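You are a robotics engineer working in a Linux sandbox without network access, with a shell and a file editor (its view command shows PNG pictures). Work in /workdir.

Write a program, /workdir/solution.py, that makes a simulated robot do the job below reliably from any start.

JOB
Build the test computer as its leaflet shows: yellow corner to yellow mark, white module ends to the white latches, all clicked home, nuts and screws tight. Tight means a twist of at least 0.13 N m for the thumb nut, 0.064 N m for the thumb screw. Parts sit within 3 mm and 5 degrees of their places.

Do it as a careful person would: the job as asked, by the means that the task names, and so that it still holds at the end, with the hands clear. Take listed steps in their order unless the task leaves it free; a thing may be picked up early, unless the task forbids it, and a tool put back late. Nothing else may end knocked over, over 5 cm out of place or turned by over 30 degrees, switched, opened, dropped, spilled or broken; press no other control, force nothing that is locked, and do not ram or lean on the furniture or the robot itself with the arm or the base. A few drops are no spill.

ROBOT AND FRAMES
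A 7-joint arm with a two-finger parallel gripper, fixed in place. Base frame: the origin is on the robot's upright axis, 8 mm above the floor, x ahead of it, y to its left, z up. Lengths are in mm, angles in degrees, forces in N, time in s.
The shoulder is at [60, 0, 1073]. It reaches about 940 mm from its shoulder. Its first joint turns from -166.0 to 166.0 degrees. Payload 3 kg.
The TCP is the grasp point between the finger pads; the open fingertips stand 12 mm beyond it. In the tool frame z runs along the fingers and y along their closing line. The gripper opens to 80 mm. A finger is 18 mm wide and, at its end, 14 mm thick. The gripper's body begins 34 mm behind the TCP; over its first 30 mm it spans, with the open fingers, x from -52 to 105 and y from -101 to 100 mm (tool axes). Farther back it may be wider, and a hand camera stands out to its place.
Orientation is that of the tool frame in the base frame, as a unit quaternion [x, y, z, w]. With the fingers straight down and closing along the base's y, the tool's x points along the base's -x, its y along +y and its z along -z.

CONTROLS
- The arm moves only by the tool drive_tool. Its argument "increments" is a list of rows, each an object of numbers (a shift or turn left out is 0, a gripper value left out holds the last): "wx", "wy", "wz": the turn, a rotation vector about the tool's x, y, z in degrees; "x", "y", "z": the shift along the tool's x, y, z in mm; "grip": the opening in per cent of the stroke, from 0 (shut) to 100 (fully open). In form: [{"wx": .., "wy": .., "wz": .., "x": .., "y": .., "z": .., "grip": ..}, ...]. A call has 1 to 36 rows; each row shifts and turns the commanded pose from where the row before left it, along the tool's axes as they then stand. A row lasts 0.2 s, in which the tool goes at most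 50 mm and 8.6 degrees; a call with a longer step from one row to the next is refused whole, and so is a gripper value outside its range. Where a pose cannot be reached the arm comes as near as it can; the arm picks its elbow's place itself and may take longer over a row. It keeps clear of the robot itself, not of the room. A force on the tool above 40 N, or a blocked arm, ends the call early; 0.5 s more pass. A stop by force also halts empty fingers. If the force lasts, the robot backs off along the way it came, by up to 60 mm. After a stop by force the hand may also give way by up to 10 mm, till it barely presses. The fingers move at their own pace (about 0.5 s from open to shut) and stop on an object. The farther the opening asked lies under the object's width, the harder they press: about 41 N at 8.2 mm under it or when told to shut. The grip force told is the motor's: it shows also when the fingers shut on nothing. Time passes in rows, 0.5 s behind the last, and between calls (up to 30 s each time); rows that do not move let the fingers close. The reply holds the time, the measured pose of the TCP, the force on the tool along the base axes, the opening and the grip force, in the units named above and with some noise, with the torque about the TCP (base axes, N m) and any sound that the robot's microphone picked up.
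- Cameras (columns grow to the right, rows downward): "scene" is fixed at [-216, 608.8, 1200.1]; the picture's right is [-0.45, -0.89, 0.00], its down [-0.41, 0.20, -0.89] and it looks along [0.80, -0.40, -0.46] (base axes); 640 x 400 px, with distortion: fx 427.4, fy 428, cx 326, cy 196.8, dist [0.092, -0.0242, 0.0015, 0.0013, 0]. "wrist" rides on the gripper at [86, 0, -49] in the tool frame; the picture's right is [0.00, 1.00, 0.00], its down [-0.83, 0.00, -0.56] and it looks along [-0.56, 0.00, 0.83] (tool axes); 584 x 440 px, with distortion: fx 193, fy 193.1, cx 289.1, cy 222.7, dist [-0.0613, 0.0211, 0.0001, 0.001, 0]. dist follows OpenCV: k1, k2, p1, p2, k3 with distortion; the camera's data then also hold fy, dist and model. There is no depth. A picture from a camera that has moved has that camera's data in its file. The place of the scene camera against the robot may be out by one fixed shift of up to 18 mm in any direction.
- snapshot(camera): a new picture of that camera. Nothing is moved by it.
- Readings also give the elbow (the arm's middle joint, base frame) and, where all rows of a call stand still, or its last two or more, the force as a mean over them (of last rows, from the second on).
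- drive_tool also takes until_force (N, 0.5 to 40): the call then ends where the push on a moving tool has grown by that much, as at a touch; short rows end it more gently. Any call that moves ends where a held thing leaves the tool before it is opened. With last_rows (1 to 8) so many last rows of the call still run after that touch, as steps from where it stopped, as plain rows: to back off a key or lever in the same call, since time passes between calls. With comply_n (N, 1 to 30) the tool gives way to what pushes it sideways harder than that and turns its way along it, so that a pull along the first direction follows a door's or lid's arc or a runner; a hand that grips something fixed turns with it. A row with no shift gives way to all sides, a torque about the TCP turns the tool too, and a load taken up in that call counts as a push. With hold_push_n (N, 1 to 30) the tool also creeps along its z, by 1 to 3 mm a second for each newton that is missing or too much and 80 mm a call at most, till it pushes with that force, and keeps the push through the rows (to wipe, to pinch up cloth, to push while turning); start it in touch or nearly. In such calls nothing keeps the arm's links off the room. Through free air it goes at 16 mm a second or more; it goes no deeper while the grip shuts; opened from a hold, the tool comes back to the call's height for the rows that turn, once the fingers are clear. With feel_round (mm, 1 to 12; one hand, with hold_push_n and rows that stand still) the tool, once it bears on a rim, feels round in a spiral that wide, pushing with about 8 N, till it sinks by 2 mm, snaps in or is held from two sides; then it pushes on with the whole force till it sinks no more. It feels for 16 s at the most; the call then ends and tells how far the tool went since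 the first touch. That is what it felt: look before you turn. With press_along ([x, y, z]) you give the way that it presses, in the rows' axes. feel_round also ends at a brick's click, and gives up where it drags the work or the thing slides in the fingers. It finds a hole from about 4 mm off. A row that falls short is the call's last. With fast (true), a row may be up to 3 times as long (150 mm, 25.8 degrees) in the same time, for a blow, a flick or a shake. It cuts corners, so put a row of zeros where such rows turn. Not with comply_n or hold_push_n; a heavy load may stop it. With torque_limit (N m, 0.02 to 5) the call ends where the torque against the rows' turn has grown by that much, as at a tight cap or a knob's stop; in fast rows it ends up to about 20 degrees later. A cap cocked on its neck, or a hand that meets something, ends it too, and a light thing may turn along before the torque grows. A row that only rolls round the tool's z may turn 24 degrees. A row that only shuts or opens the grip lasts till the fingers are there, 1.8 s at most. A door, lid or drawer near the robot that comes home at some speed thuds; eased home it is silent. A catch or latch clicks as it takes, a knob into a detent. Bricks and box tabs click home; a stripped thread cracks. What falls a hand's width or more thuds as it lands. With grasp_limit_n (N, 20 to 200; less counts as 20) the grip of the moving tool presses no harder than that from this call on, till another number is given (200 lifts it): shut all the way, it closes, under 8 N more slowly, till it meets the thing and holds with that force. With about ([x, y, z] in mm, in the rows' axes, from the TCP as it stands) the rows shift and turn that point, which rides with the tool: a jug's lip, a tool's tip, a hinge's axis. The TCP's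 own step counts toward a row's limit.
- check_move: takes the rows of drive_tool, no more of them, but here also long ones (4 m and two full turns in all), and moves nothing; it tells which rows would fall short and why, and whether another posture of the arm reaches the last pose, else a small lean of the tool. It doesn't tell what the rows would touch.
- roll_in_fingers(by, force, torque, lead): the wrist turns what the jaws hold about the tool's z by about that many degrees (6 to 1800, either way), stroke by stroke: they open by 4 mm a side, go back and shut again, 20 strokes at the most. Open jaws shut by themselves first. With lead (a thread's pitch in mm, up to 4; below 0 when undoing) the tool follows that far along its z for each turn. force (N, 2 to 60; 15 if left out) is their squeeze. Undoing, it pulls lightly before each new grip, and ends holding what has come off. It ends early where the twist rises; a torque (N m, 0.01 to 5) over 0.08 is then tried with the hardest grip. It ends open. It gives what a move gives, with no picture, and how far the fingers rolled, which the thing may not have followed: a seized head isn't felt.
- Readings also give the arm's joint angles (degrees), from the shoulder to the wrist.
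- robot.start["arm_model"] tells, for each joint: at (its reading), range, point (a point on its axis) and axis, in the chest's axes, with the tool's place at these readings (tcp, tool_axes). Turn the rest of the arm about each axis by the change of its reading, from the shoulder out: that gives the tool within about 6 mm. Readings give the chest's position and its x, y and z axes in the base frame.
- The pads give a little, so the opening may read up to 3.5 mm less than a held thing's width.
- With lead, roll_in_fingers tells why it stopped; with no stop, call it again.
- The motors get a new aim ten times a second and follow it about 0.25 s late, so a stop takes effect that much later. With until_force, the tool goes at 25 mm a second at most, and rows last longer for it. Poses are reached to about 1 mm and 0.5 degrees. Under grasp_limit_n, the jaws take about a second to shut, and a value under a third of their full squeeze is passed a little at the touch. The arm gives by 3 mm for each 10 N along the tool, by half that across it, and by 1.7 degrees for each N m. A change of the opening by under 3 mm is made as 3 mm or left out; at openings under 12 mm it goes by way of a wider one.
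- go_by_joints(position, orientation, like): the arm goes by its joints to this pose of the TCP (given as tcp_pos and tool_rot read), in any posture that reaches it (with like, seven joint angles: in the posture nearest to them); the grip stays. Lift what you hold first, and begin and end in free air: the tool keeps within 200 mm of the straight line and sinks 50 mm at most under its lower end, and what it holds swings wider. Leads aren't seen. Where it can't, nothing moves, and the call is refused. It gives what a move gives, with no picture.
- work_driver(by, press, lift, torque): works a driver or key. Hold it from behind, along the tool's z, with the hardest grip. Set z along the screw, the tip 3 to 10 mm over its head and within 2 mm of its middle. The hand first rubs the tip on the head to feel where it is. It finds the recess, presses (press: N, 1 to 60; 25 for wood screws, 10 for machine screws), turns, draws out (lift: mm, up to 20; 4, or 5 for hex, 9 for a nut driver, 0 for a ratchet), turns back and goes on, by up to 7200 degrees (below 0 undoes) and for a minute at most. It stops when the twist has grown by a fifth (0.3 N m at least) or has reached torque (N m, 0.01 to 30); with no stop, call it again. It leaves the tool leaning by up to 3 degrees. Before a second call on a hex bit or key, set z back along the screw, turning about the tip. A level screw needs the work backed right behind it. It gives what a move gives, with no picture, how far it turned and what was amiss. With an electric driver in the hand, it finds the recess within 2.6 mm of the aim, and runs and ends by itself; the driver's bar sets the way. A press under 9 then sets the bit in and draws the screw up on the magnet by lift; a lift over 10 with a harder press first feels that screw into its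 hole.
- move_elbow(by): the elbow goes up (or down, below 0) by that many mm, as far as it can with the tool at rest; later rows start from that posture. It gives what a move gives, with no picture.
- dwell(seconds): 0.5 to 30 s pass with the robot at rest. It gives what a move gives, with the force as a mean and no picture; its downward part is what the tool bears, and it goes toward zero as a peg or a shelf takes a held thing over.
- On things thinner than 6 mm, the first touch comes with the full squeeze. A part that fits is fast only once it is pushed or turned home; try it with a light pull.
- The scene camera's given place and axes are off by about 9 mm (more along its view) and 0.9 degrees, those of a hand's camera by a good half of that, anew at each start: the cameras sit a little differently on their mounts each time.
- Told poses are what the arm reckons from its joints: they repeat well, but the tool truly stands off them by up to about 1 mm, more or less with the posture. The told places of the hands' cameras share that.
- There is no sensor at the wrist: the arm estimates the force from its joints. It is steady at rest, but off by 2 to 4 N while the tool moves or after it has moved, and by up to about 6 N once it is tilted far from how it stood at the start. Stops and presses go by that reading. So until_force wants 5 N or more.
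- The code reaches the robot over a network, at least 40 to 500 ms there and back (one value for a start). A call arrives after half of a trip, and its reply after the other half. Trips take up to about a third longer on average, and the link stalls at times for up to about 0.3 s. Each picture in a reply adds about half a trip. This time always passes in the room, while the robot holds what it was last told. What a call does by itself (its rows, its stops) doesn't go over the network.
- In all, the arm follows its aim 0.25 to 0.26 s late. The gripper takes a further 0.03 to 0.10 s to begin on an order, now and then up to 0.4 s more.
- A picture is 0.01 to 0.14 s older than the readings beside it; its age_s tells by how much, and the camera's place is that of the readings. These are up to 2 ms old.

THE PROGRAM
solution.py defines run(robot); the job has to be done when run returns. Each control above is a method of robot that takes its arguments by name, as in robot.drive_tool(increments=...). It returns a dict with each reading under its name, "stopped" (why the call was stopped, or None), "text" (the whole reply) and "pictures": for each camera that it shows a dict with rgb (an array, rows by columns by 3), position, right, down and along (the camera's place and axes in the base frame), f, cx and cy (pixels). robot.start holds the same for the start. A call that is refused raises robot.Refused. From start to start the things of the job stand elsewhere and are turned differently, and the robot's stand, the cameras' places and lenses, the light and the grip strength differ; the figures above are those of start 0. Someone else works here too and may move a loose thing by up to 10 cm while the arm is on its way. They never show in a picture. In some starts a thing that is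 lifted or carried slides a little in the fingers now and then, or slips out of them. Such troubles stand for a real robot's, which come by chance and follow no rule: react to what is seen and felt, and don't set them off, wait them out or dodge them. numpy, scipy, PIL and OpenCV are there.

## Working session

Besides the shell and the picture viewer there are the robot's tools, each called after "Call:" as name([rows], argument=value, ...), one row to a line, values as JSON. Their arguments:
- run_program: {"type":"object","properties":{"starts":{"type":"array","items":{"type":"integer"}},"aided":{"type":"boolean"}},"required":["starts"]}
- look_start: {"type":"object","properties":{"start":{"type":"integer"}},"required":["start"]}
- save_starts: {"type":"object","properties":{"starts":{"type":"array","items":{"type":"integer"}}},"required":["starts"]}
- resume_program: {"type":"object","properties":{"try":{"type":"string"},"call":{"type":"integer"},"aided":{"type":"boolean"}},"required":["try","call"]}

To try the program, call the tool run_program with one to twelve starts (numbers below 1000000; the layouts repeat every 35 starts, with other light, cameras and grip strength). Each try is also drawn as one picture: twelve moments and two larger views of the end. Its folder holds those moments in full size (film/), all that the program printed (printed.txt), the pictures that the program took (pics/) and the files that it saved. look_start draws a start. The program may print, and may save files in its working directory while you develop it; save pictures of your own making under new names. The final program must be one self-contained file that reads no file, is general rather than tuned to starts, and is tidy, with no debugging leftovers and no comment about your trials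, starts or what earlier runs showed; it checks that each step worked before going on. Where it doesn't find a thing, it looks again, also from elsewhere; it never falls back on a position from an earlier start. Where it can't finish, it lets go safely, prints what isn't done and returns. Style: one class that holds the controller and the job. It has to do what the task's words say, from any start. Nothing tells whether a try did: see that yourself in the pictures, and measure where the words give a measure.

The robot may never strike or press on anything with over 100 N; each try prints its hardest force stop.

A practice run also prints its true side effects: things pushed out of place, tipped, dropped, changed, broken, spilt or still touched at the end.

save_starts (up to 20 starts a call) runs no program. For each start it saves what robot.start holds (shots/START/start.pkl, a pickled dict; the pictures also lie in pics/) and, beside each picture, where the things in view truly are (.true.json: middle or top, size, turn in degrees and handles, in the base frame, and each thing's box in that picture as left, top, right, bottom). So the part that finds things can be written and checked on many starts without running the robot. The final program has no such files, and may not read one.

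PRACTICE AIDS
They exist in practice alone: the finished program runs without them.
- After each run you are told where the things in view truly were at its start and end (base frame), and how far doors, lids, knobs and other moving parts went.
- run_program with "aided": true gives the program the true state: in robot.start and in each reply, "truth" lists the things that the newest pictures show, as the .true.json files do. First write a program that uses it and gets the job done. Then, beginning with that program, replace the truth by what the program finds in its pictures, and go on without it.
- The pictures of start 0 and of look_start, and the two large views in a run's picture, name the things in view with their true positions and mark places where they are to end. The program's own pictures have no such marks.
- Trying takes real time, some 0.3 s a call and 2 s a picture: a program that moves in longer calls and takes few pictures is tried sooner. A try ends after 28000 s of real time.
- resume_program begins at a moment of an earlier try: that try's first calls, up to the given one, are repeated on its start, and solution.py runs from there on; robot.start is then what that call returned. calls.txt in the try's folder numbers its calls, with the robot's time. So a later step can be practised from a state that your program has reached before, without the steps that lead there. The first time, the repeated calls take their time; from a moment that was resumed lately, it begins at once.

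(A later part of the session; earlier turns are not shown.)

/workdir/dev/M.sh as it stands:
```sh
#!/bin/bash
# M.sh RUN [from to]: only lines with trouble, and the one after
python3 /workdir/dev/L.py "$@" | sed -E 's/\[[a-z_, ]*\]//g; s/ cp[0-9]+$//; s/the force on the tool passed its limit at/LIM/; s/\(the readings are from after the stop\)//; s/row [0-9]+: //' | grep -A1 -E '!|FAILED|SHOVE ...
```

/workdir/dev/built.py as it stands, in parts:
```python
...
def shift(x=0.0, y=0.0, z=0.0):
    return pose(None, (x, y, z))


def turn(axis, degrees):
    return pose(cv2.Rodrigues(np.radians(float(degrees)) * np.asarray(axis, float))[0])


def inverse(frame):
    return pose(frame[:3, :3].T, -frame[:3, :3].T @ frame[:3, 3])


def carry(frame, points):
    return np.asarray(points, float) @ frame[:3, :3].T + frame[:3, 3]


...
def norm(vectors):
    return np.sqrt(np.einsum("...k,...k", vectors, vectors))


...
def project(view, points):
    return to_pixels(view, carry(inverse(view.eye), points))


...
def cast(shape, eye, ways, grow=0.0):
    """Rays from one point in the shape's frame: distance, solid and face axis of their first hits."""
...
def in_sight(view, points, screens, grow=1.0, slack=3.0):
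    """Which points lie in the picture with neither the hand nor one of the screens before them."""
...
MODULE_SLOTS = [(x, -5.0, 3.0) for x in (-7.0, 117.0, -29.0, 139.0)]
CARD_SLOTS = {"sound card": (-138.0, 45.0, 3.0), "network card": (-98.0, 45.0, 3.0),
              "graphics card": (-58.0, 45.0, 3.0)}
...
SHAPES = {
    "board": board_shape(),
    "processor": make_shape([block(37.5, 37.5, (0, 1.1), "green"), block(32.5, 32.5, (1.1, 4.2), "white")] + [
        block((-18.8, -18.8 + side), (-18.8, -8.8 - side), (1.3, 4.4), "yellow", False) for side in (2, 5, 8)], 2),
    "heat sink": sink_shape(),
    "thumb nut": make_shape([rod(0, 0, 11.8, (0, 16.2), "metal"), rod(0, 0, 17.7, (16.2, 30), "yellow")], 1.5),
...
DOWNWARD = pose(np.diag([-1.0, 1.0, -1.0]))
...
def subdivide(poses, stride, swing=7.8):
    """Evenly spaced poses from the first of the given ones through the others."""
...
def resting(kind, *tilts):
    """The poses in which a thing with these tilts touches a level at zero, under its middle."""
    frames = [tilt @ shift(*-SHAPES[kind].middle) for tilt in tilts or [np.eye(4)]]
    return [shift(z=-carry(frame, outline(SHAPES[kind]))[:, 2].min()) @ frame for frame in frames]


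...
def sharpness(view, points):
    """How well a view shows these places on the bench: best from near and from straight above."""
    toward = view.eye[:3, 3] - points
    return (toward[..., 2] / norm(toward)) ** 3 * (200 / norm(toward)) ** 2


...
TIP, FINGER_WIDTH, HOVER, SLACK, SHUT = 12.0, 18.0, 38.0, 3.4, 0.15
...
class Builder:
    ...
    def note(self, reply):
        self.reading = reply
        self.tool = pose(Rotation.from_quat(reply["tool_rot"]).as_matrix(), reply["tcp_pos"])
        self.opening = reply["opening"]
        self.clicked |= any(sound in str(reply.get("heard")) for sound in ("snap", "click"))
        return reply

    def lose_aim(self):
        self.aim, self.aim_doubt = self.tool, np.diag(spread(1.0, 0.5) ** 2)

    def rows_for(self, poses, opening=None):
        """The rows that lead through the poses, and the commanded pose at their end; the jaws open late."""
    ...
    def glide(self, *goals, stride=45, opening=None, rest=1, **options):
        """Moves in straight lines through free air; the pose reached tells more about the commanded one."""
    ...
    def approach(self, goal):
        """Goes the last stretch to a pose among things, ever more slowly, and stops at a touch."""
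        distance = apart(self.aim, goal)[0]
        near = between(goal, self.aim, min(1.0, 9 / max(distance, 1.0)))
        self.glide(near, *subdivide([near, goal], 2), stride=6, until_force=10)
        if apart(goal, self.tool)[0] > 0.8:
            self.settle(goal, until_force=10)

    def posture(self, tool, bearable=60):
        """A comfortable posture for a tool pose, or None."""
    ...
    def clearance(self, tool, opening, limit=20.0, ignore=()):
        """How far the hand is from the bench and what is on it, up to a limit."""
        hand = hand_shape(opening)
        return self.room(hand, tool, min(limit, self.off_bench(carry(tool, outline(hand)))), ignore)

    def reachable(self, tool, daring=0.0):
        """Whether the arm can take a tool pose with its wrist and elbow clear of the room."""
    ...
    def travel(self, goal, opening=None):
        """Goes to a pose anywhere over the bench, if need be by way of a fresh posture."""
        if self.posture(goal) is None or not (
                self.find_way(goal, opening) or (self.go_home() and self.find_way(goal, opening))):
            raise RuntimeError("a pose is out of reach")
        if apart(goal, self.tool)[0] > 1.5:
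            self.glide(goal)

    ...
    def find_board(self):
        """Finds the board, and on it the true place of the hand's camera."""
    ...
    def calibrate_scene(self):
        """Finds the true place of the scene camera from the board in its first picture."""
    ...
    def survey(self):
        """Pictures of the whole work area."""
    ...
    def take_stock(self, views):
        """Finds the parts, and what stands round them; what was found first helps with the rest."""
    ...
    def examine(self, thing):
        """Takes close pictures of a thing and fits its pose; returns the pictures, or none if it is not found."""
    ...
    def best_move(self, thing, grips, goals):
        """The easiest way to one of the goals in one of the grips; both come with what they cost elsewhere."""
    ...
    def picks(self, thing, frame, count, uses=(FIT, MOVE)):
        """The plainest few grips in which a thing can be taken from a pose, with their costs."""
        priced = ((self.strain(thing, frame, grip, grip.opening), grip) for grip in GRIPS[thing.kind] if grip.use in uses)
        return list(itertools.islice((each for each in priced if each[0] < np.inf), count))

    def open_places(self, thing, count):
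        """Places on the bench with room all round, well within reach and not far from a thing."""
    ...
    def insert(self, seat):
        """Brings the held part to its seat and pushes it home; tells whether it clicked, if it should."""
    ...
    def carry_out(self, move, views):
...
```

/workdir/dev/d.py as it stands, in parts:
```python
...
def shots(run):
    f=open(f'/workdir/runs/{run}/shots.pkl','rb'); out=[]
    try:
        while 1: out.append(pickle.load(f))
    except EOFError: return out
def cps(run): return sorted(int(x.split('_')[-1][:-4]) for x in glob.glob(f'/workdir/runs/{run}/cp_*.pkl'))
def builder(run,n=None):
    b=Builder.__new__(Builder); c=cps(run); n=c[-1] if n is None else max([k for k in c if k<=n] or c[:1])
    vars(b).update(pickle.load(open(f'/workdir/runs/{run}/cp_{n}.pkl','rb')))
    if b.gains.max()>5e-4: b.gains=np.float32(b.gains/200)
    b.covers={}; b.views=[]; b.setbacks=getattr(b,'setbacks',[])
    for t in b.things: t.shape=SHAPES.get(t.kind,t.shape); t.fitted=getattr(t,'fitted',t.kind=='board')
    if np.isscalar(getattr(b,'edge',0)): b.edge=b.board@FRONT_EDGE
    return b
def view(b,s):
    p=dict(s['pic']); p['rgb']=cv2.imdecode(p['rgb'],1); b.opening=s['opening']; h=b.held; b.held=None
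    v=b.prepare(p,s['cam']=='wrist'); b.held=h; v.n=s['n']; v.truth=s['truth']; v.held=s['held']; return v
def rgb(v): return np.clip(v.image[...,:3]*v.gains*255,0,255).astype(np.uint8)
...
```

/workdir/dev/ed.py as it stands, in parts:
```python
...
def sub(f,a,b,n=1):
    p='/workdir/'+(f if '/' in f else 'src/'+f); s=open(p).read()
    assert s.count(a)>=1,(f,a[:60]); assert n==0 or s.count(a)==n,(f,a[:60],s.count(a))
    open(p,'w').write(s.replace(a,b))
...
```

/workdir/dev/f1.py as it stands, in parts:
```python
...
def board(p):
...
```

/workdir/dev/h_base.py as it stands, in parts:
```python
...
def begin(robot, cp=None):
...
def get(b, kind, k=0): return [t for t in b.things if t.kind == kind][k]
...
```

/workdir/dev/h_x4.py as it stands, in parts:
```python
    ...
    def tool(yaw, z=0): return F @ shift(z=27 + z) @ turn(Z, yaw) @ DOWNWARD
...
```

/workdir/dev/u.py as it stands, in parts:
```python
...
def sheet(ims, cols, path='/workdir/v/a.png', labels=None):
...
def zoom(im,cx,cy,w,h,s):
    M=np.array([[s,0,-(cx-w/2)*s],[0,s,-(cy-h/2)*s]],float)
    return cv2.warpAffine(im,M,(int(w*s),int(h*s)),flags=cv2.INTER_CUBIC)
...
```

```bash
cd /workdir
sed -n '136,447p' src/b_vision.py | awk '/^def (outline|distance_to|gap|screen|in_sight|exposed|agreement|search_shape|probes|skin|fit_shape)/{p=1} /^def /&&!/^def (outline|distance_to|gap|screen|in_sight|exposed|agreement|search_shape|probes|skin|fit_shape)/{p=0; print} p' 
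```

```text
def screen(shape, frame):
    """A shape at a pose, as something that may hide other things."""
    return Record(shape=shape, back=inverse(frame), ball=(*carry(frame, shape.middle), norm(shape.size) / 2))


def in_sight(view, points, screens, grow=1.0, slack=3.0):
    """Which points lie in the picture with neither the hand nor one of the screens before them."""
    pixels, eye = project(view, points), view.eye[:3, 3]
    lengths = norm(points - eye)
    inside = (pixels > 4) & (pixels < view.size - 5)
    seen = inside[:, 0] & inside[:, 1] & (free_range(view, pixels) > lengths - 3)
    if screens and seen.any():
        ways = (points - eye) / lengths[:, None]
        balls = np.array([each.ball for each in screens])
        middles = balls[:, :3] - eye
        near = (middles @ ways.T) ** 2 > (norm(middles) ** 2 - (balls[:, 3] + grow) ** 2)[:, None]
        for k in np.flatnonzero(near.any(1)):
            index = np.flatnonzero(seen & near[k])
            shape, back = screens[k].shape, screens[k].back
            ends = carry(back, np.vstack([eye, points[index] - slack * ways[index]])).T - shape.middle[:, None]
            if np.all(np.maximum(ends.min(1), -ends.max(1)) < shape.size / 2 + grow):
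                first = cast(shape, carry(back, eye), ways[index] @ back[:3, :3].T, grow)[0]
                seen[index] = first > lengths[index] - slack
    return seen


def cover_of(view, shape, frame):
def edge_points(shape, eye):
def visible_edges(view, shape, frame, screens=()):
def match_edges(view, edges, reach):
def edge_rows(view, frame, edges):
def edge_weights(edges, misses, reach):
def spread(shift_mm, turn_degrees):
def solve_edges(found, rows, reach, doubt, gone):
def fit_shape(views, shape, frame, doubt, anchor=None, reaches=(8, 5, 3, 2, 2), screens=(), expected=None):
    """Moves a shape till its edges lie on those of the views.

    doubt tells how far it may move from the expected pose, along and about the anchor's axes.
    Returns the pose and a score from 0 to 1.
    """
    expected = frame if expected is None else expected
    anchor = pose(None, carry(expected, shape.middle)) if anchor is None else anchor
    local = inverse(expected) @ anchor
    score = 0.0
    for reach in reaches:
        found = [match_edges(view, visible_edges(view, shape, frame, screens), reach) for view in views]
        rows = np.vstack([edge_rows(view, frame, each) for view, each in zip(views, found)]) @ adjoint(local)
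        step, score = solve_edges(found, rows, reach, doubt, step_of(inverse(anchor) @ frame @ local))
        frame = frame @ local @ nudge(step) @ inverse(local)
    return frame, score


def skin(shape, spacing):
    """Points on the outer faces of a shape, with their normals, paints and areas."""
    rows = []
    for solid in shape.solids:
        size, middle = solid.high - solid.low, (solid.high + solid.low) / 2
        counts = np.maximum(np.round(size / spacing), 1).astype(int)
        lines = [solid.low[k] + size[k] * (np.arange(counts[k]) + 0.5) / counts[k] for k in range(3)]
        for axis, side in itertools.product((2,) if solid.round else range(3), (-1, 1)):
            level = [middle[axis] + side * size[axis] / 2]
            area = np.prod(np.delete(size / counts, axis))
            rows += [(*point, *(side * np.eye(3)[axis]), solid.paint, area)
                     for point in itertools.product(*lines[:axis], level, *lines[axis + 1:])
                     if not solid.round or norm(point[:2] - middle[:2]) < size[0] / 2]
        around = max(6, 3 * counts[0]) if solid.round else 0
        for angle in np.linspace(0, 2 * np.pi, around, endpoint=False):
            out = np.array([np.cos(angle), np.sin(angle)])
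            rows += [(*(middle[:2] + out * size[0] / 2), z, *out, 0, solid.paint,
                      np.pi * size[0] * size[2] / around / counts[2]) for z in lines[2]]
    rows = np.array(rows)
    rows = rows[distance_to(shape, rows[:, :3] + 0.03 * rows[:, 3:6]) > 0.01]
    return Record(points=rows[:, :3], normals=rows[:, 3:6], paint=rows[:, 6].astype(int), area=rows[:, 7])


def distance_to(shape, points):
    """Signed distances of points, given in the shape's frame, from its surface."""
    half = (shape.high - shape.low) / 2
    off = np.abs(points[:, None] - (shape.high + shape.low) / 2)
    over = off - half
    over[:, shape.round, 0] = norm(off[:, shape.round, :2]) - half[shape.round, 0]
    over[:, shape.round, 1] = -1e3
    return (norm(np.maximum(over, 0)) + np.minimum(over.max(2), 0)).min(1)


def outline(shape):
    """Points along all edges of a shape."""
    if not hasattr(shape, "outline"):
        points = []
        for solid in shape.solids:
            size, middle = solid.high - solid.low, (solid.high + solid.low) / 2
            lines = [np.linspace(solid.low[k], solid.high[k], int(size[k] / shape.spacing) + 2) for k in range(3)]
            if solid.round:
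                points += [(*(middle[:2] + size[0] / 2 * np.array([np.cos(angle), np.sin(angle)])), z)
                           for angle in np.arange(12) * np.pi / 6 for z in (*lines[2][:-1:3], solid.high[2])]
            else:
                ends = list(zip(solid.low, solid.high))
                for axis in range(3):
                    points += itertools.product(*ends[:axis], lines[axis], *ends[axis + 1:])
        shape.outline = np.unique(np.round(points, 1), axis=0)
    return shape.outline


def gap(first, first_frame, second, second_frame, limit):
    """The distance between two shapes, or the limit if that is less."""
    reach = (norm(first.size) + norm(second.size)) / 2
    if norm(carry(first_frame, first.middle) - carry(second_frame, second.middle)) < reach + limit:
        relative = inverse(first_frame) @ second_frame
        for shape, other, frame in ((first, second, relative), (second, first, inverse(relative))):
            points = carry(frame, outline(other))
            near = np.all(np.abs(points - shape.middle) < shape.size / 2 + limit, axis=1)
            if near.any():
                limit = min(limit, distance_to(shape, points[near]).min())
    return limit


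def blobs(mask, least):
def fit_mount(views, shape, frame, error, reaches):
def patches(shape):
def exposed(view, shape, frames, screens=()):
    """For each of many poses, the pixels of a shape's patches and the areas with which the view shows them."""
    faces, seen = patches(shape), inverse(view.eye) @ frames
    ways = -unit(np.einsum("kji,kj->ki", seen[:, :3, :3], seen[:, :3, 3]) + shape.middle)
    shown = np.maximum(ways @ faces.normals.T, 0) * faces.area * faces.open[np.argmax(ways @ DIRECTIONS.T, 1)]
    local = np.float32(seen[:, :3, :3] @ faces.points.T + seen[:, :3, 3:]).transpose(0, 2, 1)
    pixels = to_pixels(view, local)
    if screens:
        return pixels, shown * in_sight(view, carry(view.eye, local.reshape(-1, 3)), screens).reshape(shown.shape)
    return pixels, shown * (free_range(view, pixels) > 1.1 * local[..., 2])


def agreement(views, shape, frames, screens=()):
    """For each of many poses, how well the views show the shape's paints there: in all, and from -1 to 1."""
    paints = patches(shape).paint
    total, count = np.zeros(len(frames)), np.zeros(len(frames))
    for view in views:
        pixels, shown = exposed(view, shape, frames, screens)
        for paint in np.unique(paints):
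            rows, columns = np.nonzero((paints == paint) & (shown > 0))
            votes = evidence(colours(view, pixels[rows, columns]), PAINTS[paint]) * shown[rows, columns]
            total += np.bincount(rows, votes, len(frames))
        count += shown.sum(1)
    return total, total / np.maximum(count, 1e-6)


def search_shape(views, shape, frames, doubt, rounds=9, keep=4):
    """Improves the best of many guessed poses by random steps; returns them with their agreement."""
    chance = np.random.default_rng(0)
    frames = np.array(frames)
    totals = np.concatenate([agreement(views, shape, frames[k:k + 200])[0] for k in range(0, len(frames), 200)])
    leaders = []
    for frame in frames[np.argsort(-totals)[:150]]:
        if len(leaders) < keep and all(apart(frame, other)[1] > 35 or apart(frame, other)[0] > 40
                                       for other in leaders):
            leaders.append(frame)
    found = []
    for frame in leaders:
        for scale in np.geomspace(1, 0.12, rounds):
            steps = chance.normal(size=(48, 6)) * doubt * scale
            steps[0] = 0
            middle = pose(None, carry(frame, shape.middle))
            tried = middle @ np.array([nudge(step) for step in steps]) @ inverse(middle) @ frame
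            best = np.argsort(-agreement(views, shape, tried)[0])[:5]
            frame = middle @ nudge(np.average(steps[best], 0, (6, 4, 3, 2, 1))) @ inverse(middle) @ frame
        total, share = agreement(views, shape, frame[None])
        found.append(Record(frame=frame, total=total[0], share=share[0]))
    return sorted(found, key=lambda each: -each.total)
```

```bash
cd /workdir/dev; export OMP_NUM_THREADS=1 OPENBLAS_NUM_THREADS=1; cat > t53.py <<'E'
from d import *
import re,os
TN={'memory module':'long memory module'}
cases=[];ims=[];lab=[]
for d in sorted(glob.glob('/workdir/runs/03[456]_start*')):
    run=d.split('/')[-1]; L=open(d+'/log.txt').read().split('\n'); S=None
    for i,l in enumerate(L):
        if ' PLAN ' in l: kind=re.search(r'PLAN (.*?) (fit|move)',l).group(1)
        if l[:1]=='#' and 'MISHAP' in l and ('left the tool' in l or 'TEST DROP' in l):
            n=int(l.split()[1]); S=S or shots(run); cp=min(c for c in cps(run) if c>=n); b=builder(run,cp)
            if run=='036_start46' and 1000<n<4000: continue
            end=next((int(x.split()[1]) for x in L[i:] if ' PLAN '+kind in x or ' SHOVE '+kind in x),1e9)
            end2=end
            lost=min((t for t in b.things if t.kind==kind and not t.fitted and t.frame is not None),key=lambda t:norm((carry(t.frame,t.shape.middle)-b.tool[:3,3])[:2])-100*t.askew)
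            others=[carry(t.frame,t.shape.middle) for t in b.things if t.kind==kind and t is not lost and t.frame is not None]
            tr=None
            for s in S:
                if s['n']>n and tr is None:
                    tr=next((x for x in s['truth'] or [] if x['name']==TN.get(kind,kind) and all(norm(o-x['centre'])>8 for o in others)),None)
            if tr is None: print(run,n,kind,'no truth'); continue
            c=np.array(tr['centre']); ss=[s for s in S if n<s['n']<n+130 and s['cam']=='wrist' and any(norm(c-x['centre'])<2 for x in s['truth'] or [])]
            if not ss: print(run,n,kind,'no view'); continue
            cases.append(Record(run=run,n=n,cp=cp,kind=kind,index=[k for k,t in enumerate(b.things) if t is lost][0],truth=tr,ns=[s['n'] for s in ss]))
            vs=[view(b,s) for s in ss]; v=max(vs,key=lambda v:sharpness(v,c)*(0.05+in_sight(v,c[None]+np.array([X,-X,Y,-Y])*25,[]).mean()**2))
            w=193*max(SHAPES[kind].size.max()*1.25,75)/norm(v.eye[:3,3]-c)*1.15
            ims.append(cv2.resize(zoom(rgb(v),*project(v,c),w,w,190/w),(190,190))); lab.append('%d'%(len(cases)-1))
            print(len(cases)-1,run[9:],n,kind[:9],np.round(carry(inverse(b.board),c)),'tilt',tr['tilt'],'off %.0f'%norm((c-carry(lost.frame,lost.shape.middle))[:2]),len(ss),end=' | ')
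pickle.dump(cases,open('drops.pkl','wb'))
sheet(ims,10,labels=lab)
E
python3 t53.py
```

```text
0 36 201 thumb nut [406. -21. -13.] tilt 90 off 28 13 | 1 36 1375 boot stic [  72. -103.    4.] tilt 90 off 17 3 | 2 42 174 thumb nut [-269.  -44.  -13.] tilt 90 off 81 7 | 3 42 203 thumb nut [-75.  67.   8.] tilt 90 off 72 13 | 4 45 1001 thumb scr [-230.  -23.   -9.] tilt 180 off 20 26 | 5 49 76 processor [ 90. -37.   6.] tilt 12 off 39 39 | 6 46 87 processor [130. -51.  12.] tilt 0 off 88 7 | 7 46 245 thumb nut [120. 217. -13.] tilt 90 off 382 6 | 8 46 662 cooler fa [239. -26.   4.] tilt 61 off 124 36 | 9 46 755 memory mo [97. 41. 34.] tilt 17 off 90 19 | 10 46 889 memory mo [98. 40. 33.] tilt 18 off 51 36 | 11 46 4075 sound car [-175.  106.    6.] tilt 41 off 48 7 | 12 46 4182 thumb scr [-378.  -29.   -9.] tilt 180 off 160 7 | 13 47 80 processor [187. -53. -12.] tilt 152 off 140 36 | 14 47 380 graphics  [-198.  133.    5.] tilt 78 off 150 19 | 15 47 700 network c [-196. -155.  -17.] tilt 90 off 11 6 | 16 47 743 network c [-158. -165.  -17.] tilt 90 off 16 24 | 17 47 1331 thumb scr [-331.  -45.  -16.] tilt 90 off 25 31 | 18 48 546 memory mo [181.  26. -13.] tilt 106 off 49 9 | 19 48 683 memory mo [248.  32.   4.] tilt 0 off 127 33 | 20 48 782 memory mo [250.  31.   4.] tilt 0 off 148 13 | 21 48 1174 memory mo [-475. -132.  -18.] tilt 90 off 33 6 | 22 48 1701 thumb scr [-249.  -15.  -14.] tilt 90 off 49 26 | 23 48 1986 boot stic [237. -87.   2.] tilt 1 off 113 7 | 24 50 258 thumb nut [435. -12. -13.] tilt 90 off 120 21 | 25 50 279 thumb nut [281. -92. -13.] tilt 90 off 43 7 | 26 50 814 memory mo [282. 123.   3.] tilt 0 off 79 16 | 27 50 1101 memory mo [ 346. -104. -759.] tilt 90 off 96 38 | 28 50 1194 sound car [-284.  159.   24.] tilt 17 off 110 4 | 29 50 1597 thumb scr [-297.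   45.   -9.] tilt 180 off 74 30 | 30 50 1980 boot stic [ 174. -103.    1.] tilt 1 off 26 7 | 31 51 80 processor [188. -78. -18.] tilt 6 off 115 40 | 32 51 130 memory mo [37. 25. 19.] tilt 141 off 55 40 | 33 51 387 memory mo [212. 116.   3.] tilt 0 off 20 7 | 34 51 814 sound car [-184.  210.  -17.] tilt 90 off 128 23 | 35 51 1166 thumb scr [-412.  -37.  -14.] tilt 90 off 226 22 | 36 53 112 heat sink [400. 190.  -3.] tilt 0 off 2 4 | 37 53 133 heat sink [399. 184.  -3.] tilt 0 off 65 7 | 38 53 416 thumb nut [ 145. -158.  -15.] tilt 90 off 28 7 | 39 53 632 cooler fa [ 390. -102.  -15.] tilt 0 off 35 10 | 40 53 759 memory mo [287. 146.   2.] tilt 0 off 0 25 | 41 53 780 memory mo [178.  95. -14.] tilt 63 off 95 30 | 42 53 971 network c [-347.   85.   -9.] tilt 90 off 112 7 | 43 53 1032 sound car [-239.   82.   -4.] tilt 84 off 39 19 | 44 53 1425 boot stic [ 134. -160.  -19.] tilt 90 off 100 6 | 45 54 117 heat sink [167.  25.  16.] tilt 45 off 111 37 | 46 54 539 sound car [-350.  135.   -8.] tilt 91 off 4 9 | 47 54 560 network c [ 61. -41.  31.] tilt 79 off 133 31 | 48 55 133 heat sink [422. 127.  -1.] tilt 0 off 39 7 | 49 55 236 thumb nut [409.  64. -13.] tilt 90 off 125 10 | 50 55 614 cooler fa [174. -20.   3.] tilt 144 off 102 13 | 51 55 1860 memory mo [176.   6. -10.] tilt 115 off 60 30 | 52 55 2013 graphics  [-224.   20.    2.] tilt 89 off 75 12 | 53 55 2034 sound car [-270.  106.    7.] tilt 64 off 139 7 | 54 55 2395 thumb scr [-198.  162.  -10.] tilt 180 off 97 7 | 55 55 2618 boot stic [ 353. -110.  -12.] tilt 90 off 211 13 | 56 57 86 processor [ 238. -106.   -5.] tilt 0 off 128 33 | 57 57 298 memory mo [225.  82.   4.] tilt 0 off 82 15 | 58 57 319 memory mo [15. 24. 13.] tilt 72 off 55 21 | 59 57 866 sound car [-189.   87.   -8.] tilt 78 off 52 18 | 60 57 1474 thumb scr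 [-138.  135.   83.] tilt 0 off 1 39 | 61 59 88 processor [129. -45.  12.] tilt 0 off 85 22 | 62 59 402 thumb nut [ 431. -123.  -13.] tilt 90 off 63 7 | 63 59 616 cooler fa [160.   8.   7.] tilt 37 off 90 10 | 64 59 736 memory mo [107.  74.  19.] tilt 6 off 115 29 | 65 59 1097 network c [-308.   86.   -3.] tilt 89 off 94 17 | 66 59 1202 graphics  [-185.   26.   -4.] tilt 70 off 124 7 | 67 59 1623 thumb scr [-364.  186.  -14.] tilt 90 off 18 4 | 68 59 1728 boot stic [269. -71. -13.] tilt 90 off 138 10 | 
```

View /workdir/v/a.png

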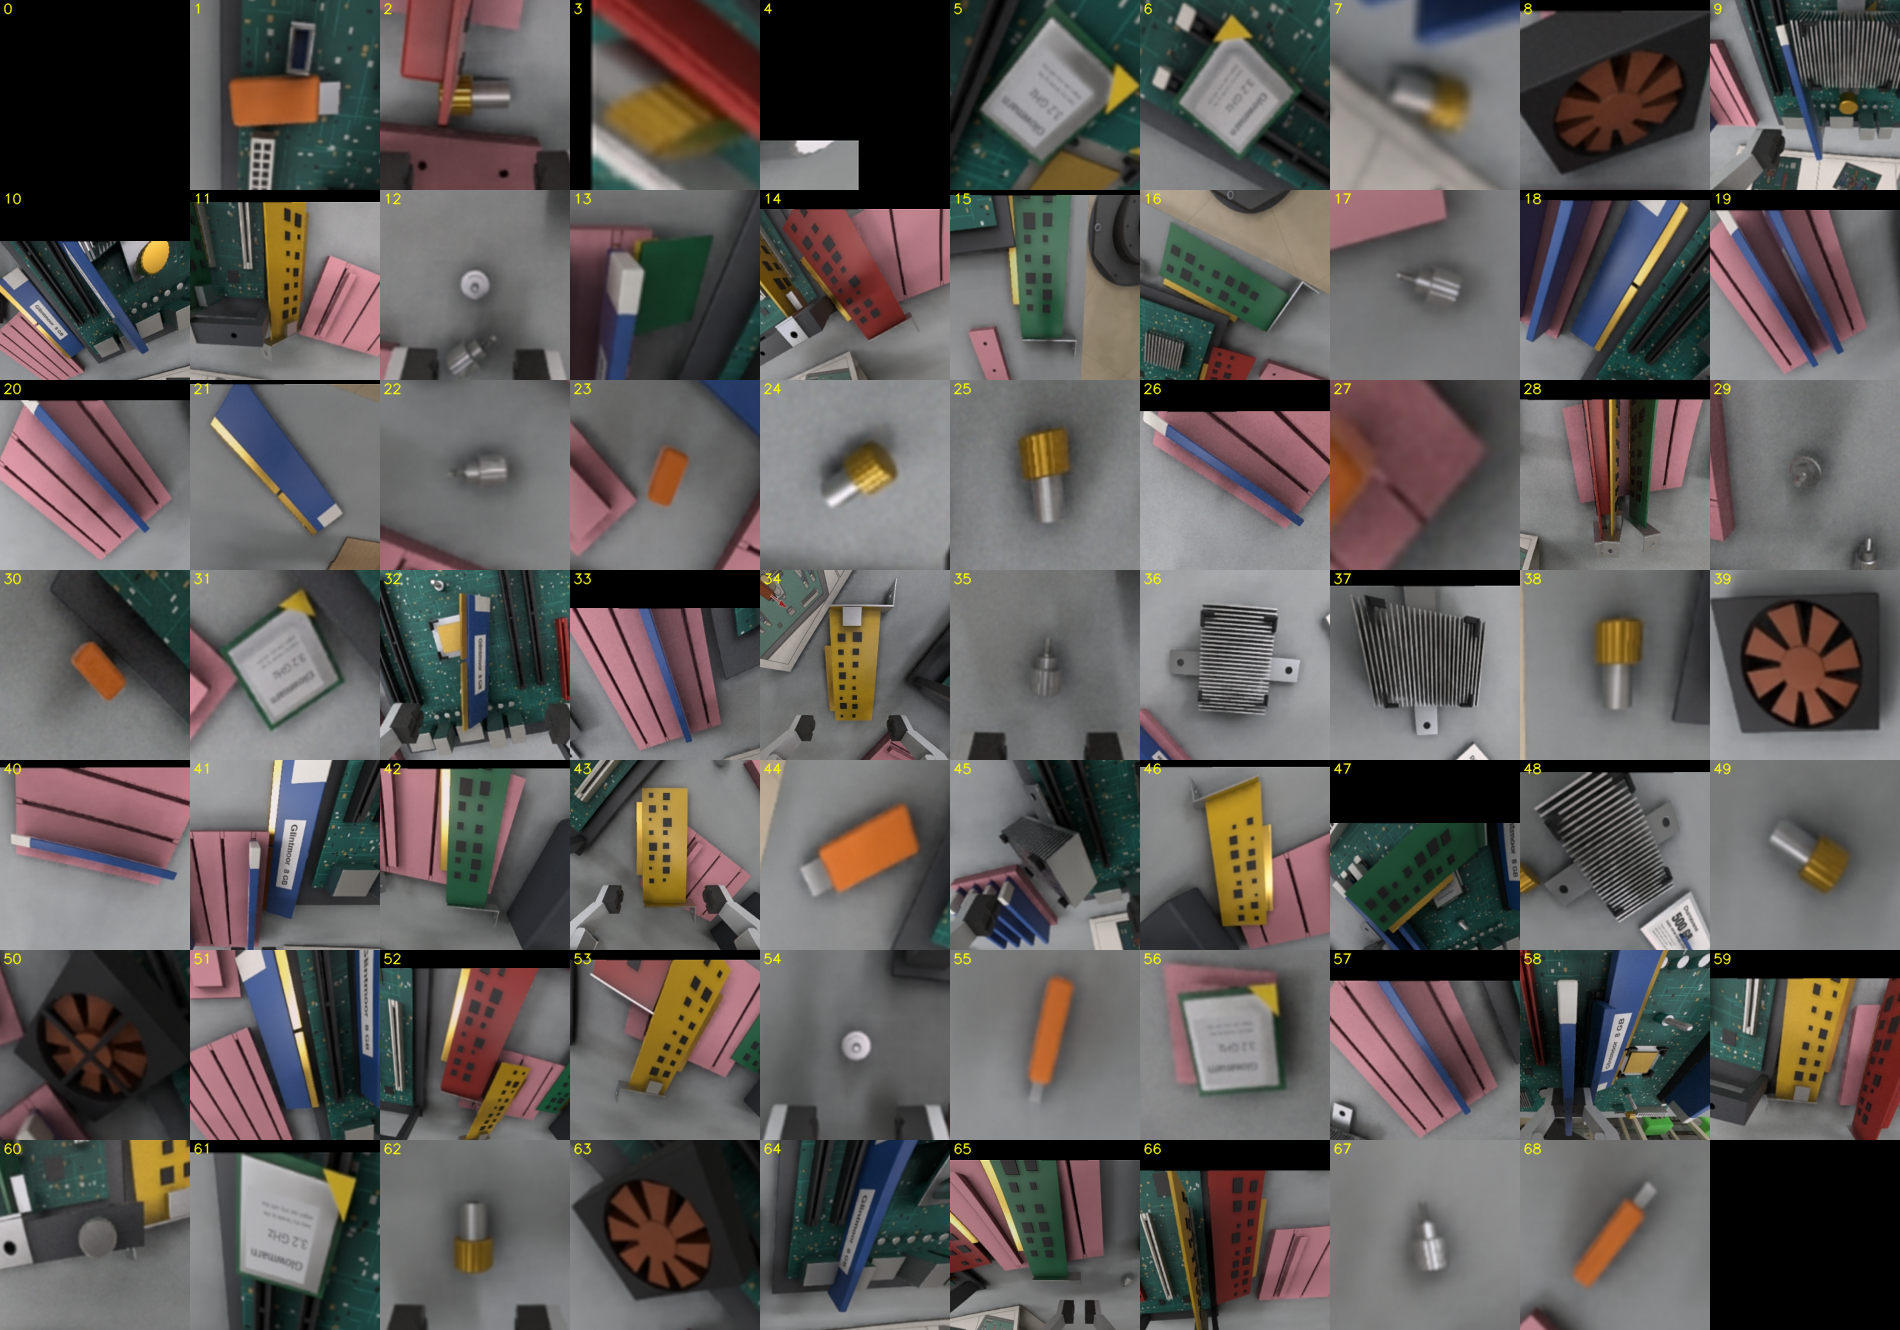

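```bash
cd /workdir; cat dev/build.py; cat dev/ed.py; cat dev/h_full.py; cat > dev/h_x7.py <<'E'
def run(robot):
    b = begin(robot)
    try:
        b.find_board(); b.calibrate_scene(); b.views += b.survey(); b.take_stock(b.views)
        def drag(t, way, force):
            b.examine(t); before = carry(t.frame, t.shape.middle)
            mid = carry(t.frame, (t.shape.low[0] + t.shape.high[0]) / 2)
            d = cast(t.shape, carry(inverse(t.frame), mid + 100 * Z), (-Z @ t.frame[:3, :3])[None])[0][0]
            top = mid + (100 - d) * Z
            tools = [shift(*top) @ turn(Z, yaw) @ DOWNWARD @ shift(z=-TIP - 5) for yaw in range(0, 360, 15)]
            tool = max((x for x in tools if b.reachable(x)), key=lambda x: b.clearance(x, 0, 30, [t]) - b.posture(x).strain / 5)
            b.travel(shift(z=30) @ tool, 0); b.approach(tool)
            r = b.note(b.robot.drive_tool(increments=[{'z': 0}] * 10, hold_push_n=force)); b.lose_aim()
            push = b.board[:3, :3] @ np.array(way, float)
            rows = b.rows_for(subdivide([b.aim, shift(*push) @ b.aim], 3))[0]
            r = b.note(b.robot.drive_tool(increments=rows, hold_push_n=force)); b.lose_aim(); print(r['force'], r['stopped'])
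            b.glide(shift(z=30) @ b.aim, stride=8); t.askew = True
            b.examine(t); print(t.kind, way, force, np.round((carry(t.frame, t.shape.middle) - before) @ b.board[:3, :3], 1))
        for kind, way in (('network card', (-60, 0, 0)), ('network card', (-40, 0, 0)), ('sound card', (0, -60, 0))):
            drag(get(b, kind), way, 7)
        t = get(b, 'memory module', 3); views = b.examine(t)
        goals = [(0.0, shift(*p) @ turn(Z, yaw) @ rest) for p in b.open_places(t, 2) for yaw in range(0, 360, 30) for rest in resting(t.kind, turn(Y, 35))]
        b.carry_out(b.best_move(t, b.picks(t, t.frame, 4), goals), views)
        drag(t, (0, 50, 0), 7)
    except Exception: print(traceback.format_exc())
E
python3 dev/build.py h_base h_x7
```

```text
#!/usr/bin/env python3
"""build.py [harness]  -> solution.py (final text, plus dev/<harness>.py appended if given); dev/built.py always the final text"""
import sys,glob,re
parts=[''.join(l for l in open(f) if not l.rstrip().endswith('# DEV')).strip('\n') for f in sorted(glob.glob('/workdir/src/[a-z]_*.py'))]
text=''
for p in parts:
    text+=('' if not text else '\n\n' if p.startswith('    ') else '\n\n\n')+p
text+='\n'
clean=''.join(l for l in text.splitlines(True) if not l.rstrip().endswith('# DEVX'))
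open('/workdir/dev/built.py','w').write(clean)
if sys.argv[1:]==['final']: text=clean
if len(sys.argv)>1:
    if sys.argv[1]!='final':
        for h in sys.argv[1:]:
            text+='\n\n'+(h if '=' in h else open('/workdir/dev/%s.py'%h).read())+'\n'
    open('/workdir/solution.py','w').write(text)
compile(text,'solution.py','exec')
print(len(text.splitlines()),'lines')
import re
def sub(f,a,b,n=1):
    p='/workdir/'+(f if '/' in f else 'src/'+f); s=open(p).read()
    assert s.count(a)>=1,(f,a[:60]); assert n==0 or s.count(a)==n,(f,a[:60],s.count(a))
    open(p,'w').write(s.replace(a,b))
def redef(f,name,text):
    """replace a def (module level or method) by text ('' removes it)"""
    p='/workdir/'+(f if '/' in f else 'src/'+f); L=open(p).read().split('\n')
    k=[i for i,l in enumerate(L) if re.match(r'(    )?def %s\('%name,l)]; assert len(k)==1,(f,name,k); i=k[0]
    ind=len(L[i])-len(L[i].lstrip()); j=i+1
    while j<len(L) and (not L[j].strip() or len(L[j])-len(L[j].lstrip())>ind): j+=1
    e=j
    while not L[e-1].strip(): e-=1
    L[i:(e if text else j)]=text.strip('\n').split('\n') if text else []
    open(p,'w').write('\n'.join(L).rstrip('\n')+'\n')
def run(robot):
    b = begin(robot); b.build(); say('END', b.todo)
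2298 lines
```

Call:
run_program(starts=[54], aided=true)

```text
start 54: the program ran to its end; ended at 100 s after 69 calls; force stops 0; side effects: none; picture: runs/037_start54/film.png
truly, at the start (base frame, mm): processor middle [551.0, 37.0, 747.0], turned -69.0 degrees; heat sink middle [800.0, -53.0, 752.0], turned 148.0 degrees; thumb nut middle [500.0, -6.0, 740.0], turned 137.0 degrees; thumb nut middle [707.0, -114.0, 740.0], turned -75.0 degrees; cooler fan middle [660.0, 19.0, 739.0], turned -54.0 degrees; long memory module middle [732.0, 194.0, 756.0], turned -45.0 degrees; long memory module middle [750.0, 176.0, 756.0], turned -45.0 degrees; long memory module middle [768.0, 157.0, 756.0], turned -45.0 degrees; long memory module middle [787.0, 139.0, 756.0], turned -45.0 degrees; graphics card middle [322.0, 511.0, 772.0], turned -55.0 degrees; network card middle [221.0, 274.0, 742.0], turned -135.0 degrees; sound card middle [312.0, 614.0, 745.0], turned 35.0 degrees; thumb screw middle [297.0, 401.0, 738.0], turned -157.0 degrees; thumb screw middle [144.0, 538.0, 738.0], turned -55.0 degrees; thumb screw middle [412.0, 510.0, 738.0], turned 29.0 degrees; boot stick middle [606.0, -59.0, 759.0], turned -63.0 degrees
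truly, at the end (base frame, mm): processor middle [551.0, 37.0, 747.0], turned -69.0 degrees; heat sink middle [800.0, -53.0, 752.0], turned 148.0 degrees; thumb nut middle [500.0, -6.0, 740.0], turned 137.0 degrees; thumb nut middle [707.0, -114.0, 740.0], turned -75.0 degrees; cooler fan middle [660.0, 19.0, 739.0], turned -54.0 degrees; long memory module middle [732.0, 194.0, 756.0], turned -45.0 degrees; long memory module middle [750.0, 176.0, 756.0], turned -45.0 degrees; long memory module middle [768.0, 157.0, 756.0], turned -45.0 degrees; long memory module middle [787.0, 139.0, 756.0], turned -45.0 degrees; graphics card middle [322.0, 511.0, 772.0], turned -55.0 degrees; network card middle [221.0, 274.0, 742.0], turned -135.0 degrees; sound card middle [312.0, 614.0, 745.0], turned 35.0 degrees; thumb screw middle [297.0, 401.0, 738.0], turned -157.0 degrees; thumb screw middle [144.0, 538.0, 738.0], turned -55.0 degrees; thumb screw middle [412.0, 510.0, 738.0], turned 29.0 degrees; boot stick middle [606.0, -59.0, 759.0], turned -63.0 degrees
Traceback (most recent call last):
  File "solution.py", line 2292, in run
    drag(get(b, kind), way, 7)
    ~~~~^^^^^^^^^^^^^^^^^^^^^^
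  File "solution.py", line 2284, in drag
    b.travel(shift(z=30) @ tool, 0); b.approach(tool)
    ~~~~~~~~^^^^^^^^^^^^^^^^^^^^^^^
  File "solution.py", line 1341, in travel
    raise RuntimeError("a pose is out of reach")
RuntimeError: a pose is out of reach
```

```bash
cd /workdir; python3 - <<'E'
import sys; sys.path.insert(0,'dev')
from ed import *
sub('dev/h_x7.py',"if b.reachable(x))","if b.reachable(x) and b.reachable(shift(z=100) @ x))")
sub('dev/h_x7.py',"""            drag(get(b, kind), way, 7)""","""            try: drag(get(b, kind), way, 7)
            except Exception as e: print(kind, repr(e))""")
E
python3 dev/build.py h_base h_x7; tail -5 runs/037_start54/log.txt | cut -c1-200
```

```text
2299 lines
# 66 t=92 level 2.45 [9.1 5.5]
# 66 t=92 GO HOME
67 [68] check_move {'increments': '8 rows grip None'} -> {'every row is in reach': ''}
68 [69] drive_tool {'increments': '10 rows grip None'} -> {'t': 98.5, 'tcp_pos': [224.4, 451.3, 1072.8], 'force': [-0.6, 0.0, 0.0], 'mean force': [-0.49, -0.3, 0.16], 'ft_torque': [0.02, -0.02, 0.08],
69 [69] go_by_joints {'position': [224.16966879632105, 451.25245797723596, 1072.9], 'like': [70.00000000000004, -11.519244868034866, -5.4885788387841736e-14, 131.2982223265053, -1.1440945916687926e-14
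```

Call:
run_program(starts=[54], aided=true)

```text
start 54: the program ran to its end; ended at 183 s after 123 calls; force stops 0; side effects: none; picture: runs/038_start54/film.png
truly, at the start (base frame, mm): processor middle [551.0, 37.0, 747.0], turned -69.0 degrees; heat sink middle [800.0, -53.0, 752.0], turned 148.0 degrees; thumb nut middle [500.0, -6.0, 740.0], turned 137.0 degrees; thumb nut middle [707.0, -114.0, 740.0], turned -75.0 degrees; cooler fan middle [660.0, 19.0, 739.0], turned -54.0 degrees; long memory module middle [732.0, 194.0, 756.0], turned -45.0 degrees; long memory module middle [750.0, 176.0, 756.0], turned -45.0 degrees; long memory module middle [768.0, 157.0, 756.0], turned -45.0 degrees; long memory module middle [787.0, 139.0, 756.0], turned -45.0 degrees; graphics card middle [322.0, 511.0, 772.0], turned -55.0 degrees; network card middle [221.0, 274.0, 742.0], turned -135.0 degrees; sound card middle [312.0, 614.0, 745.0], turned 35.0 degrees; thumb screw middle [297.0, 401.0, 738.0], turned -157.0 degrees; thumb screw middle [144.0, 538.0, 738.0], turned -55.0 degrees; thumb screw middle [412.0, 510.0, 738.0], turned 29.0 degrees; boot stick middle [606.0, -59.0, 759.0], turned -63.0 degrees
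truly, at the end (base frame, mm): processor middle [551.0, 37.0, 747.0], turned -69.0 degrees; heat sink middle [800.0, -53.0, 752.0], turned 148.0 degrees; thumb nut middle [500.0, -6.0, 740.0], turned 137.0 degrees; thumb nut middle [707.0, -114.0, 740.0], turned -75.0 degrees; cooler fan middle [660.0, 19.0, 739.0], turned -54.0 degrees; long memory module middle [732.0, 194.0, 756.0], turned -45.0 degrees; long memory module middle [750.0, 176.0, 756.0], turned -45.0 degrees; long memory module middle [768.0, 157.0, 756.0], turned -45.0 degrees; long memory module middle [787.0, 139.0, 756.0], turned -45.0 degrees; graphics card middle [322.0, 510.0, 772.0], turned -54.0 degrees; network card middle [221.0, 274.0, 742.0], turned -135.0 degrees; sound card middle [275.0, 574.0, 745.0], turned -20.0 degrees; thumb screw middle [297.0, 401.0, 738.0], turned -157.0 degrees; thumb screw middle [144.0, 538.0, 738.0], turned -55.0 degrees; thumb screw middle [412.0, 510.0, 738.0], turned 29.0 degrees; boot stick middle [606.0, -59.0, 759.0], turned -63.0 degrees
network card ValueError('max() iterable argument is empty')
network card ValueError('max() iterable argument is empty')
[9.2, 6.0, 5.5] None
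sound card (0, -60, 0) 7 [  2.1 -54.4   0.7]
Traceback (most recent call last):
  File "solution.py", line 2296, in run
    b.carry_out(b.best_move(t, b.picks(t, t.frame, 4), goals), views)
    ~~~~~~~~~~~^^^^^^^^^^^^^^^^^^^^^^^^^^^^^^^^^^^^^^^^^^^^^^^^^^^^^^
  File "solution.py", line 2133, in carry_out
    self.pick(thing, move.grip, views)
    ~~~~~~~~~^^^^^^^^^^^^^^^^^^^^^^^^^
  File "solution.py", line 1846, in pick
    self.glide(shift(z=25) @ self.aim, stride=6, rest=0, until_force=max(ENTRIES[thing.kind].push, 16))
    ~~~~~~~~~~^^^^^^^^^^^^^^^^^^^^^^^^^^^^^^^^^^^^^^^^^^^^^^^^^^^^^^^^^^^^^^^^^^^^^^^^^^^^^^^^^^^^^^^^^
  File "solution.py", line 1198, in glide
    self.drive(subdivide([self.aim, *goals], stride) + [goals[-1]] * rest, opening, **options)
    ~~~~~~~~~~^^^^^^^^^^^^^^^^^^^^^^^^^^^^^^^^^^^^^^^^^^^^^^^^^^^^^^^^^^^^^^^^^^^^^^^^^^^^^^^^
  File "solution.py", line 1192, in drive
    raise RuntimeError(self.reading["stopped"])
RuntimeError: stopped in row 5: the held thing left the tool; the commanded pose is now the measured one
```

```bash
cd /workdir
sed -n '136,447p' src/b_vision.py | awk '/^def /{p=0} /^def (cover_of|free_range|patches|visible_edges|match_edges|solve_edges)/{p=1} p'; grep -n "^def \|^[A-Z]" src/a_geom.py | cut -c1-110; cat dev/t43.py | head -30
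```

```text
def cover_of(view, shape, frame):
    """For every second pixel, how far away a shape lies there."""
    ways = rays(view, all_pixels(view, 2)) @ frame[:3, :3]
    eye = carry(inverse(frame), view.eye[:3, 3])
    ranges = [cast(shape, eye, part, 0.5)[0] for part in np.array_split(ways.reshape(-1, 3), 10)]
    return np.concatenate(ranges).reshape(ways.shape[:2]).astype(np.float32)


# ---------------------------------------------------------------- fitting shapes to pictures

def visible_edges(view, shape, frame, screens=()):
    """The edge points of a shape that the view should show, with the paints on their two sides."""
    eye = carry(inverse(frame), view.eye[:3, 3])
    points = edge_points(shape, eye)
    index = np.flatnonzero(cast(shape, eye, unit(points - eye), -0.02)[0] > norm(points - eye) - 0.3)
    index = index[in_sight(view, carry(frame, points[index]), screens)]
    points, tangent = points[index], shape.tangent[index]
    way = unit(points - eye)
    across = unit(np.cross(tangent, way))
    sides = [cast(shape, eye, unit(way + side * across * 0.9 / view.focal[0])) for side in (-1, 1)]
    paints = np.array([np.where(side[1] < 0, BEYOND, shape.paint[side[1]]) for side in sides])
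    crease = paints[0] == paints[1]
    keep = (~crease | (sides[0][2] != sides[1][2])) & (norm(np.cross(tangent, way)) > 0.2)
    pixels = project(view, carry(frame, points))
    along = unit(project(view, carry(frame, points + 0.1 * tangent)) - pixels)
    normal = np.c_[-along[:, 1], along[:, 0]]
    normal *= np.sign(np.sum(normal * (project(view, carry(frame, points + 0.1 * across)) - pixels), 1))[:, None]
    return Record(index=index[keep], points=points[keep], pixels=pixels[keep], normal=normal[keep],
                  paints=paints[:, keep], crease=crease[keep])


def match_edges(view, edges, reach):
    """Seeks each edge along its normal; adds how far off it lies, in pixels, and how well it shows."""
    steps = np.arange(-np.ceil(reach) - 2, np.ceil(reach) + 2.1, 0.5)
    lines = edges.pixels[:, None] + edges.normal[:, None] * steps[:, None]
    sideways = (edges.normal[:, ::-1] * (0.7, -0.7))[:, None]
    values = sum(sample(view.image, lines + side * sideways) * np.float32(0.5) for side in (-1, 1))
    colour = tones(values, view.gains)
    change = (values[:, 4:-2, :3] - values[:, 2:-4, :3]) * view.gains
    slope = np.sqrt(np.abs(1.5 * norm(change) ** 2 - 3.5 * (change @ np.full(3, 1 / 3)) ** 2))
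    slope *= 0.7 / (0.2 + colour[2].mean(1, keepdims=True))
    warm = np.any(edges.paints == PAINTS.index("nickel"), axis=0) & ~edges.crease
    warmth = np.log(values[warm, :, :3] + 800) @ (1, -0.5, -0.5)
    slope[warm] = np.hypot(0.7 * slope[warm], 2.0 * (warmth[:, 4:-2] - warmth[:, 2:-4]))
    fits = np.ones((2,) + slope.shape)
    for paint in np.unique(edges.paints[edges.paints < BEYOND]):
        for side, near in ((0, np.s_[:-6]), (1, np.s_[6:])):
            rows = edges.paints[side] == paint
            fits[side, rows] = 0.12 + 0.88 * likeness(colour[:, rows, near], PAINTS[paint])
            if paint < len(HUES):
                rows = (edges.paints[side] == BEYOND) & (edges.paints[1 - side] == paint)
                fits[side, rows] = 1 - 0.6 * likeness(colour[:, rows, near], PAINTS[paint])
    peak = (slope[:, 1:-1] >= slope[:, :-2]) & (slope[:, 1:-1] > slope[:, 2:])
    clear = np.maximum(slope - 0.006, 0)
    quality = (clear / (clear + 0.025) * fits[0] * fits[1])[:, 1:-1] * peak
    best = np.argmax(quality * np.exp(-0.5 * (steps[4:-4] / reach) ** 2), axis=1)
    row = np.arange(len(best))
    before, top, after = (slope[row, best + k] for k in range(3))
    edges.offset = steps[4:-4][best] + 0.25 * np.clip((after - before) / (2 * top - before - after + 1e-9), -1, 1)
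    edges.quality = quality[row, best]
    return edges


def solve_edges(found, rows, reach, doubt, gone):
    """The step that brings matched edges together, heedless of outliers, and the share that then fit."""
    edges = Record(**{name: np.concatenate([getattr(each, name) for each in found])
                      for name in ("offset", "quality", "crease")})
    step = np.zeros(len(doubt))
    if len(rows) < 8:
        return step, 0.0
    for width in (3, 1.5, 1, 1):
        weights = edge_weights(edges, edges.offset - rows @ step, reach * width)
        step = np.linalg.solve((rows.T * weights) @ rows + np.diag(doubt ** -2.0),
                               (rows.T * weights) @ edges.offset - gone / doubt ** 2)
    close = edges.quality * np.exp(-0.5 * ((edges.offset - rows @ step) / 0.7) ** 2)
    return step, np.average(close, weights=np.where(edges.crease, 0.2, 1.0))


def patches(shape):
    """A coarse skin, with the directions from which each of its points can be seen."""
    if not hasattr(shape, "patches"):
        sides = np.sort(shape.size)
        shape.patches = faces = skin(shape, np.sqrt(sides[2] * (sides[1] + sides[0]) / 130))
        large = faces.area > 0.08 * np.median(faces.area)
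        for name, values in list(vars(faces).items()):
            setattr(faces, name, values[large])
        eyes = shape.middle + DIRECTIONS * 8 * sides[2]
        faces.open = np.array([(faces.normals @ way < 0.05) | (
            cast(shape, eye, unit(faces.points - eye))[0] > norm(faces.points - eye) - 0.2)
            for way, eye in zip(DIRECTIONS, eyes)])
    return shape.patches


3:Lengths are in mm, angles in degrees unless a name says otherwise. A pose is a 4 x 4 matrix.
20:X, Y, Z = np.eye(3)
23:def pose(rotation=None, position=(0, 0, 0)):
31:def shift(x=0.0, y=0.0, z=0.0):
35:def turn(axis, degrees):
39:def inverse(frame):
43:def carry(frame, points):
47:def nudge(step):
52:def step_of(frame):
56:def adjoint(frame):
64:def apart(first, second):
70:def between(first, second, share):
76:def norm(vectors):
80:def unit(vectors):
84:def heading(vector):
88:def axes_from(z, x):
97:def make_view(picture):
112:def distort(lens, x, y):
118:def to_pixels(view, local):
128:def project(view, points):
132:def rays(view, pixels):
140:def on_level(view, pixels, height):
145:def sample(image, pixels, manner=cv2.INTER_LINEAR):
152:def all_pixels(view, stride):
156:def free_range(view, pixels):
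from d import *
def diag(b,goal,opening):
    b.follow=lambda p,o:True; w=b.ways; n=[0]
    def ways(g):
        for p in w(g): n[0]+=1; yield p
    b.ways=ways; t0=time.time(); print(b.find_way(goal,opening),n,round(time.time()-t0,1))
def case(run,n,kind):
    b=builder(run,n); t=[t for t in b.things if t.kind==kind and not t.fitted][0]
    b.setbacks=[]; m=b.plan(t,b.seats(kind,t.place)); return b,t,m
if __name__=='__main__':
    for run,n,kind in (('035_start105',860,'network card'),('035_start105',969,'network card'),('035_start52',959,'graphics card'),('035_start52',1421,'thumb screw')):
        b,t,m=case(run,n,kind); print(m.grip.use,end=" "); diag(b,t.frame@m.grip.tool@shift(z=-HOVER),m.grip.opening)
    b=builder('035_start58',211); diag(b,b.home(),80)
    from cv import closeups
    for r,n,kind in (('035_start49',86,'processor'),('035_start49',95,'processor'),('035_start45',1177,'thumb screw'),('035_start45',1207,'thumb screw'),('035_start45',1042,'thumb screw')):
        b=builder(r,n); vs=[view(b,s) for s in shots(r) if n-8<s['n']<=n]; t=min([t for t in b.things if t.kind==kind and not t.fitted and t.frame is not None],key=lambda t:norm(t.frame[:3,3]-vs[0].eye[:3,3]))
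        t0=time.time(); f=b.seek(t,vs,carry(t.frame,t.shape.middle),within=120); print(r,n,round(f.merit,2),fmt(inverse(b.board)@f.frame),round(time.time()-t0))
        t.frame=b.likelier(t,f,vs); t.place=dict(sum(STEPS,[]))[kind]; m=b.plan(t,b.seats(kind,t.place)); print('  ',m and (m.cost,m.grip.use,fmt(m.grip.tool)))
```

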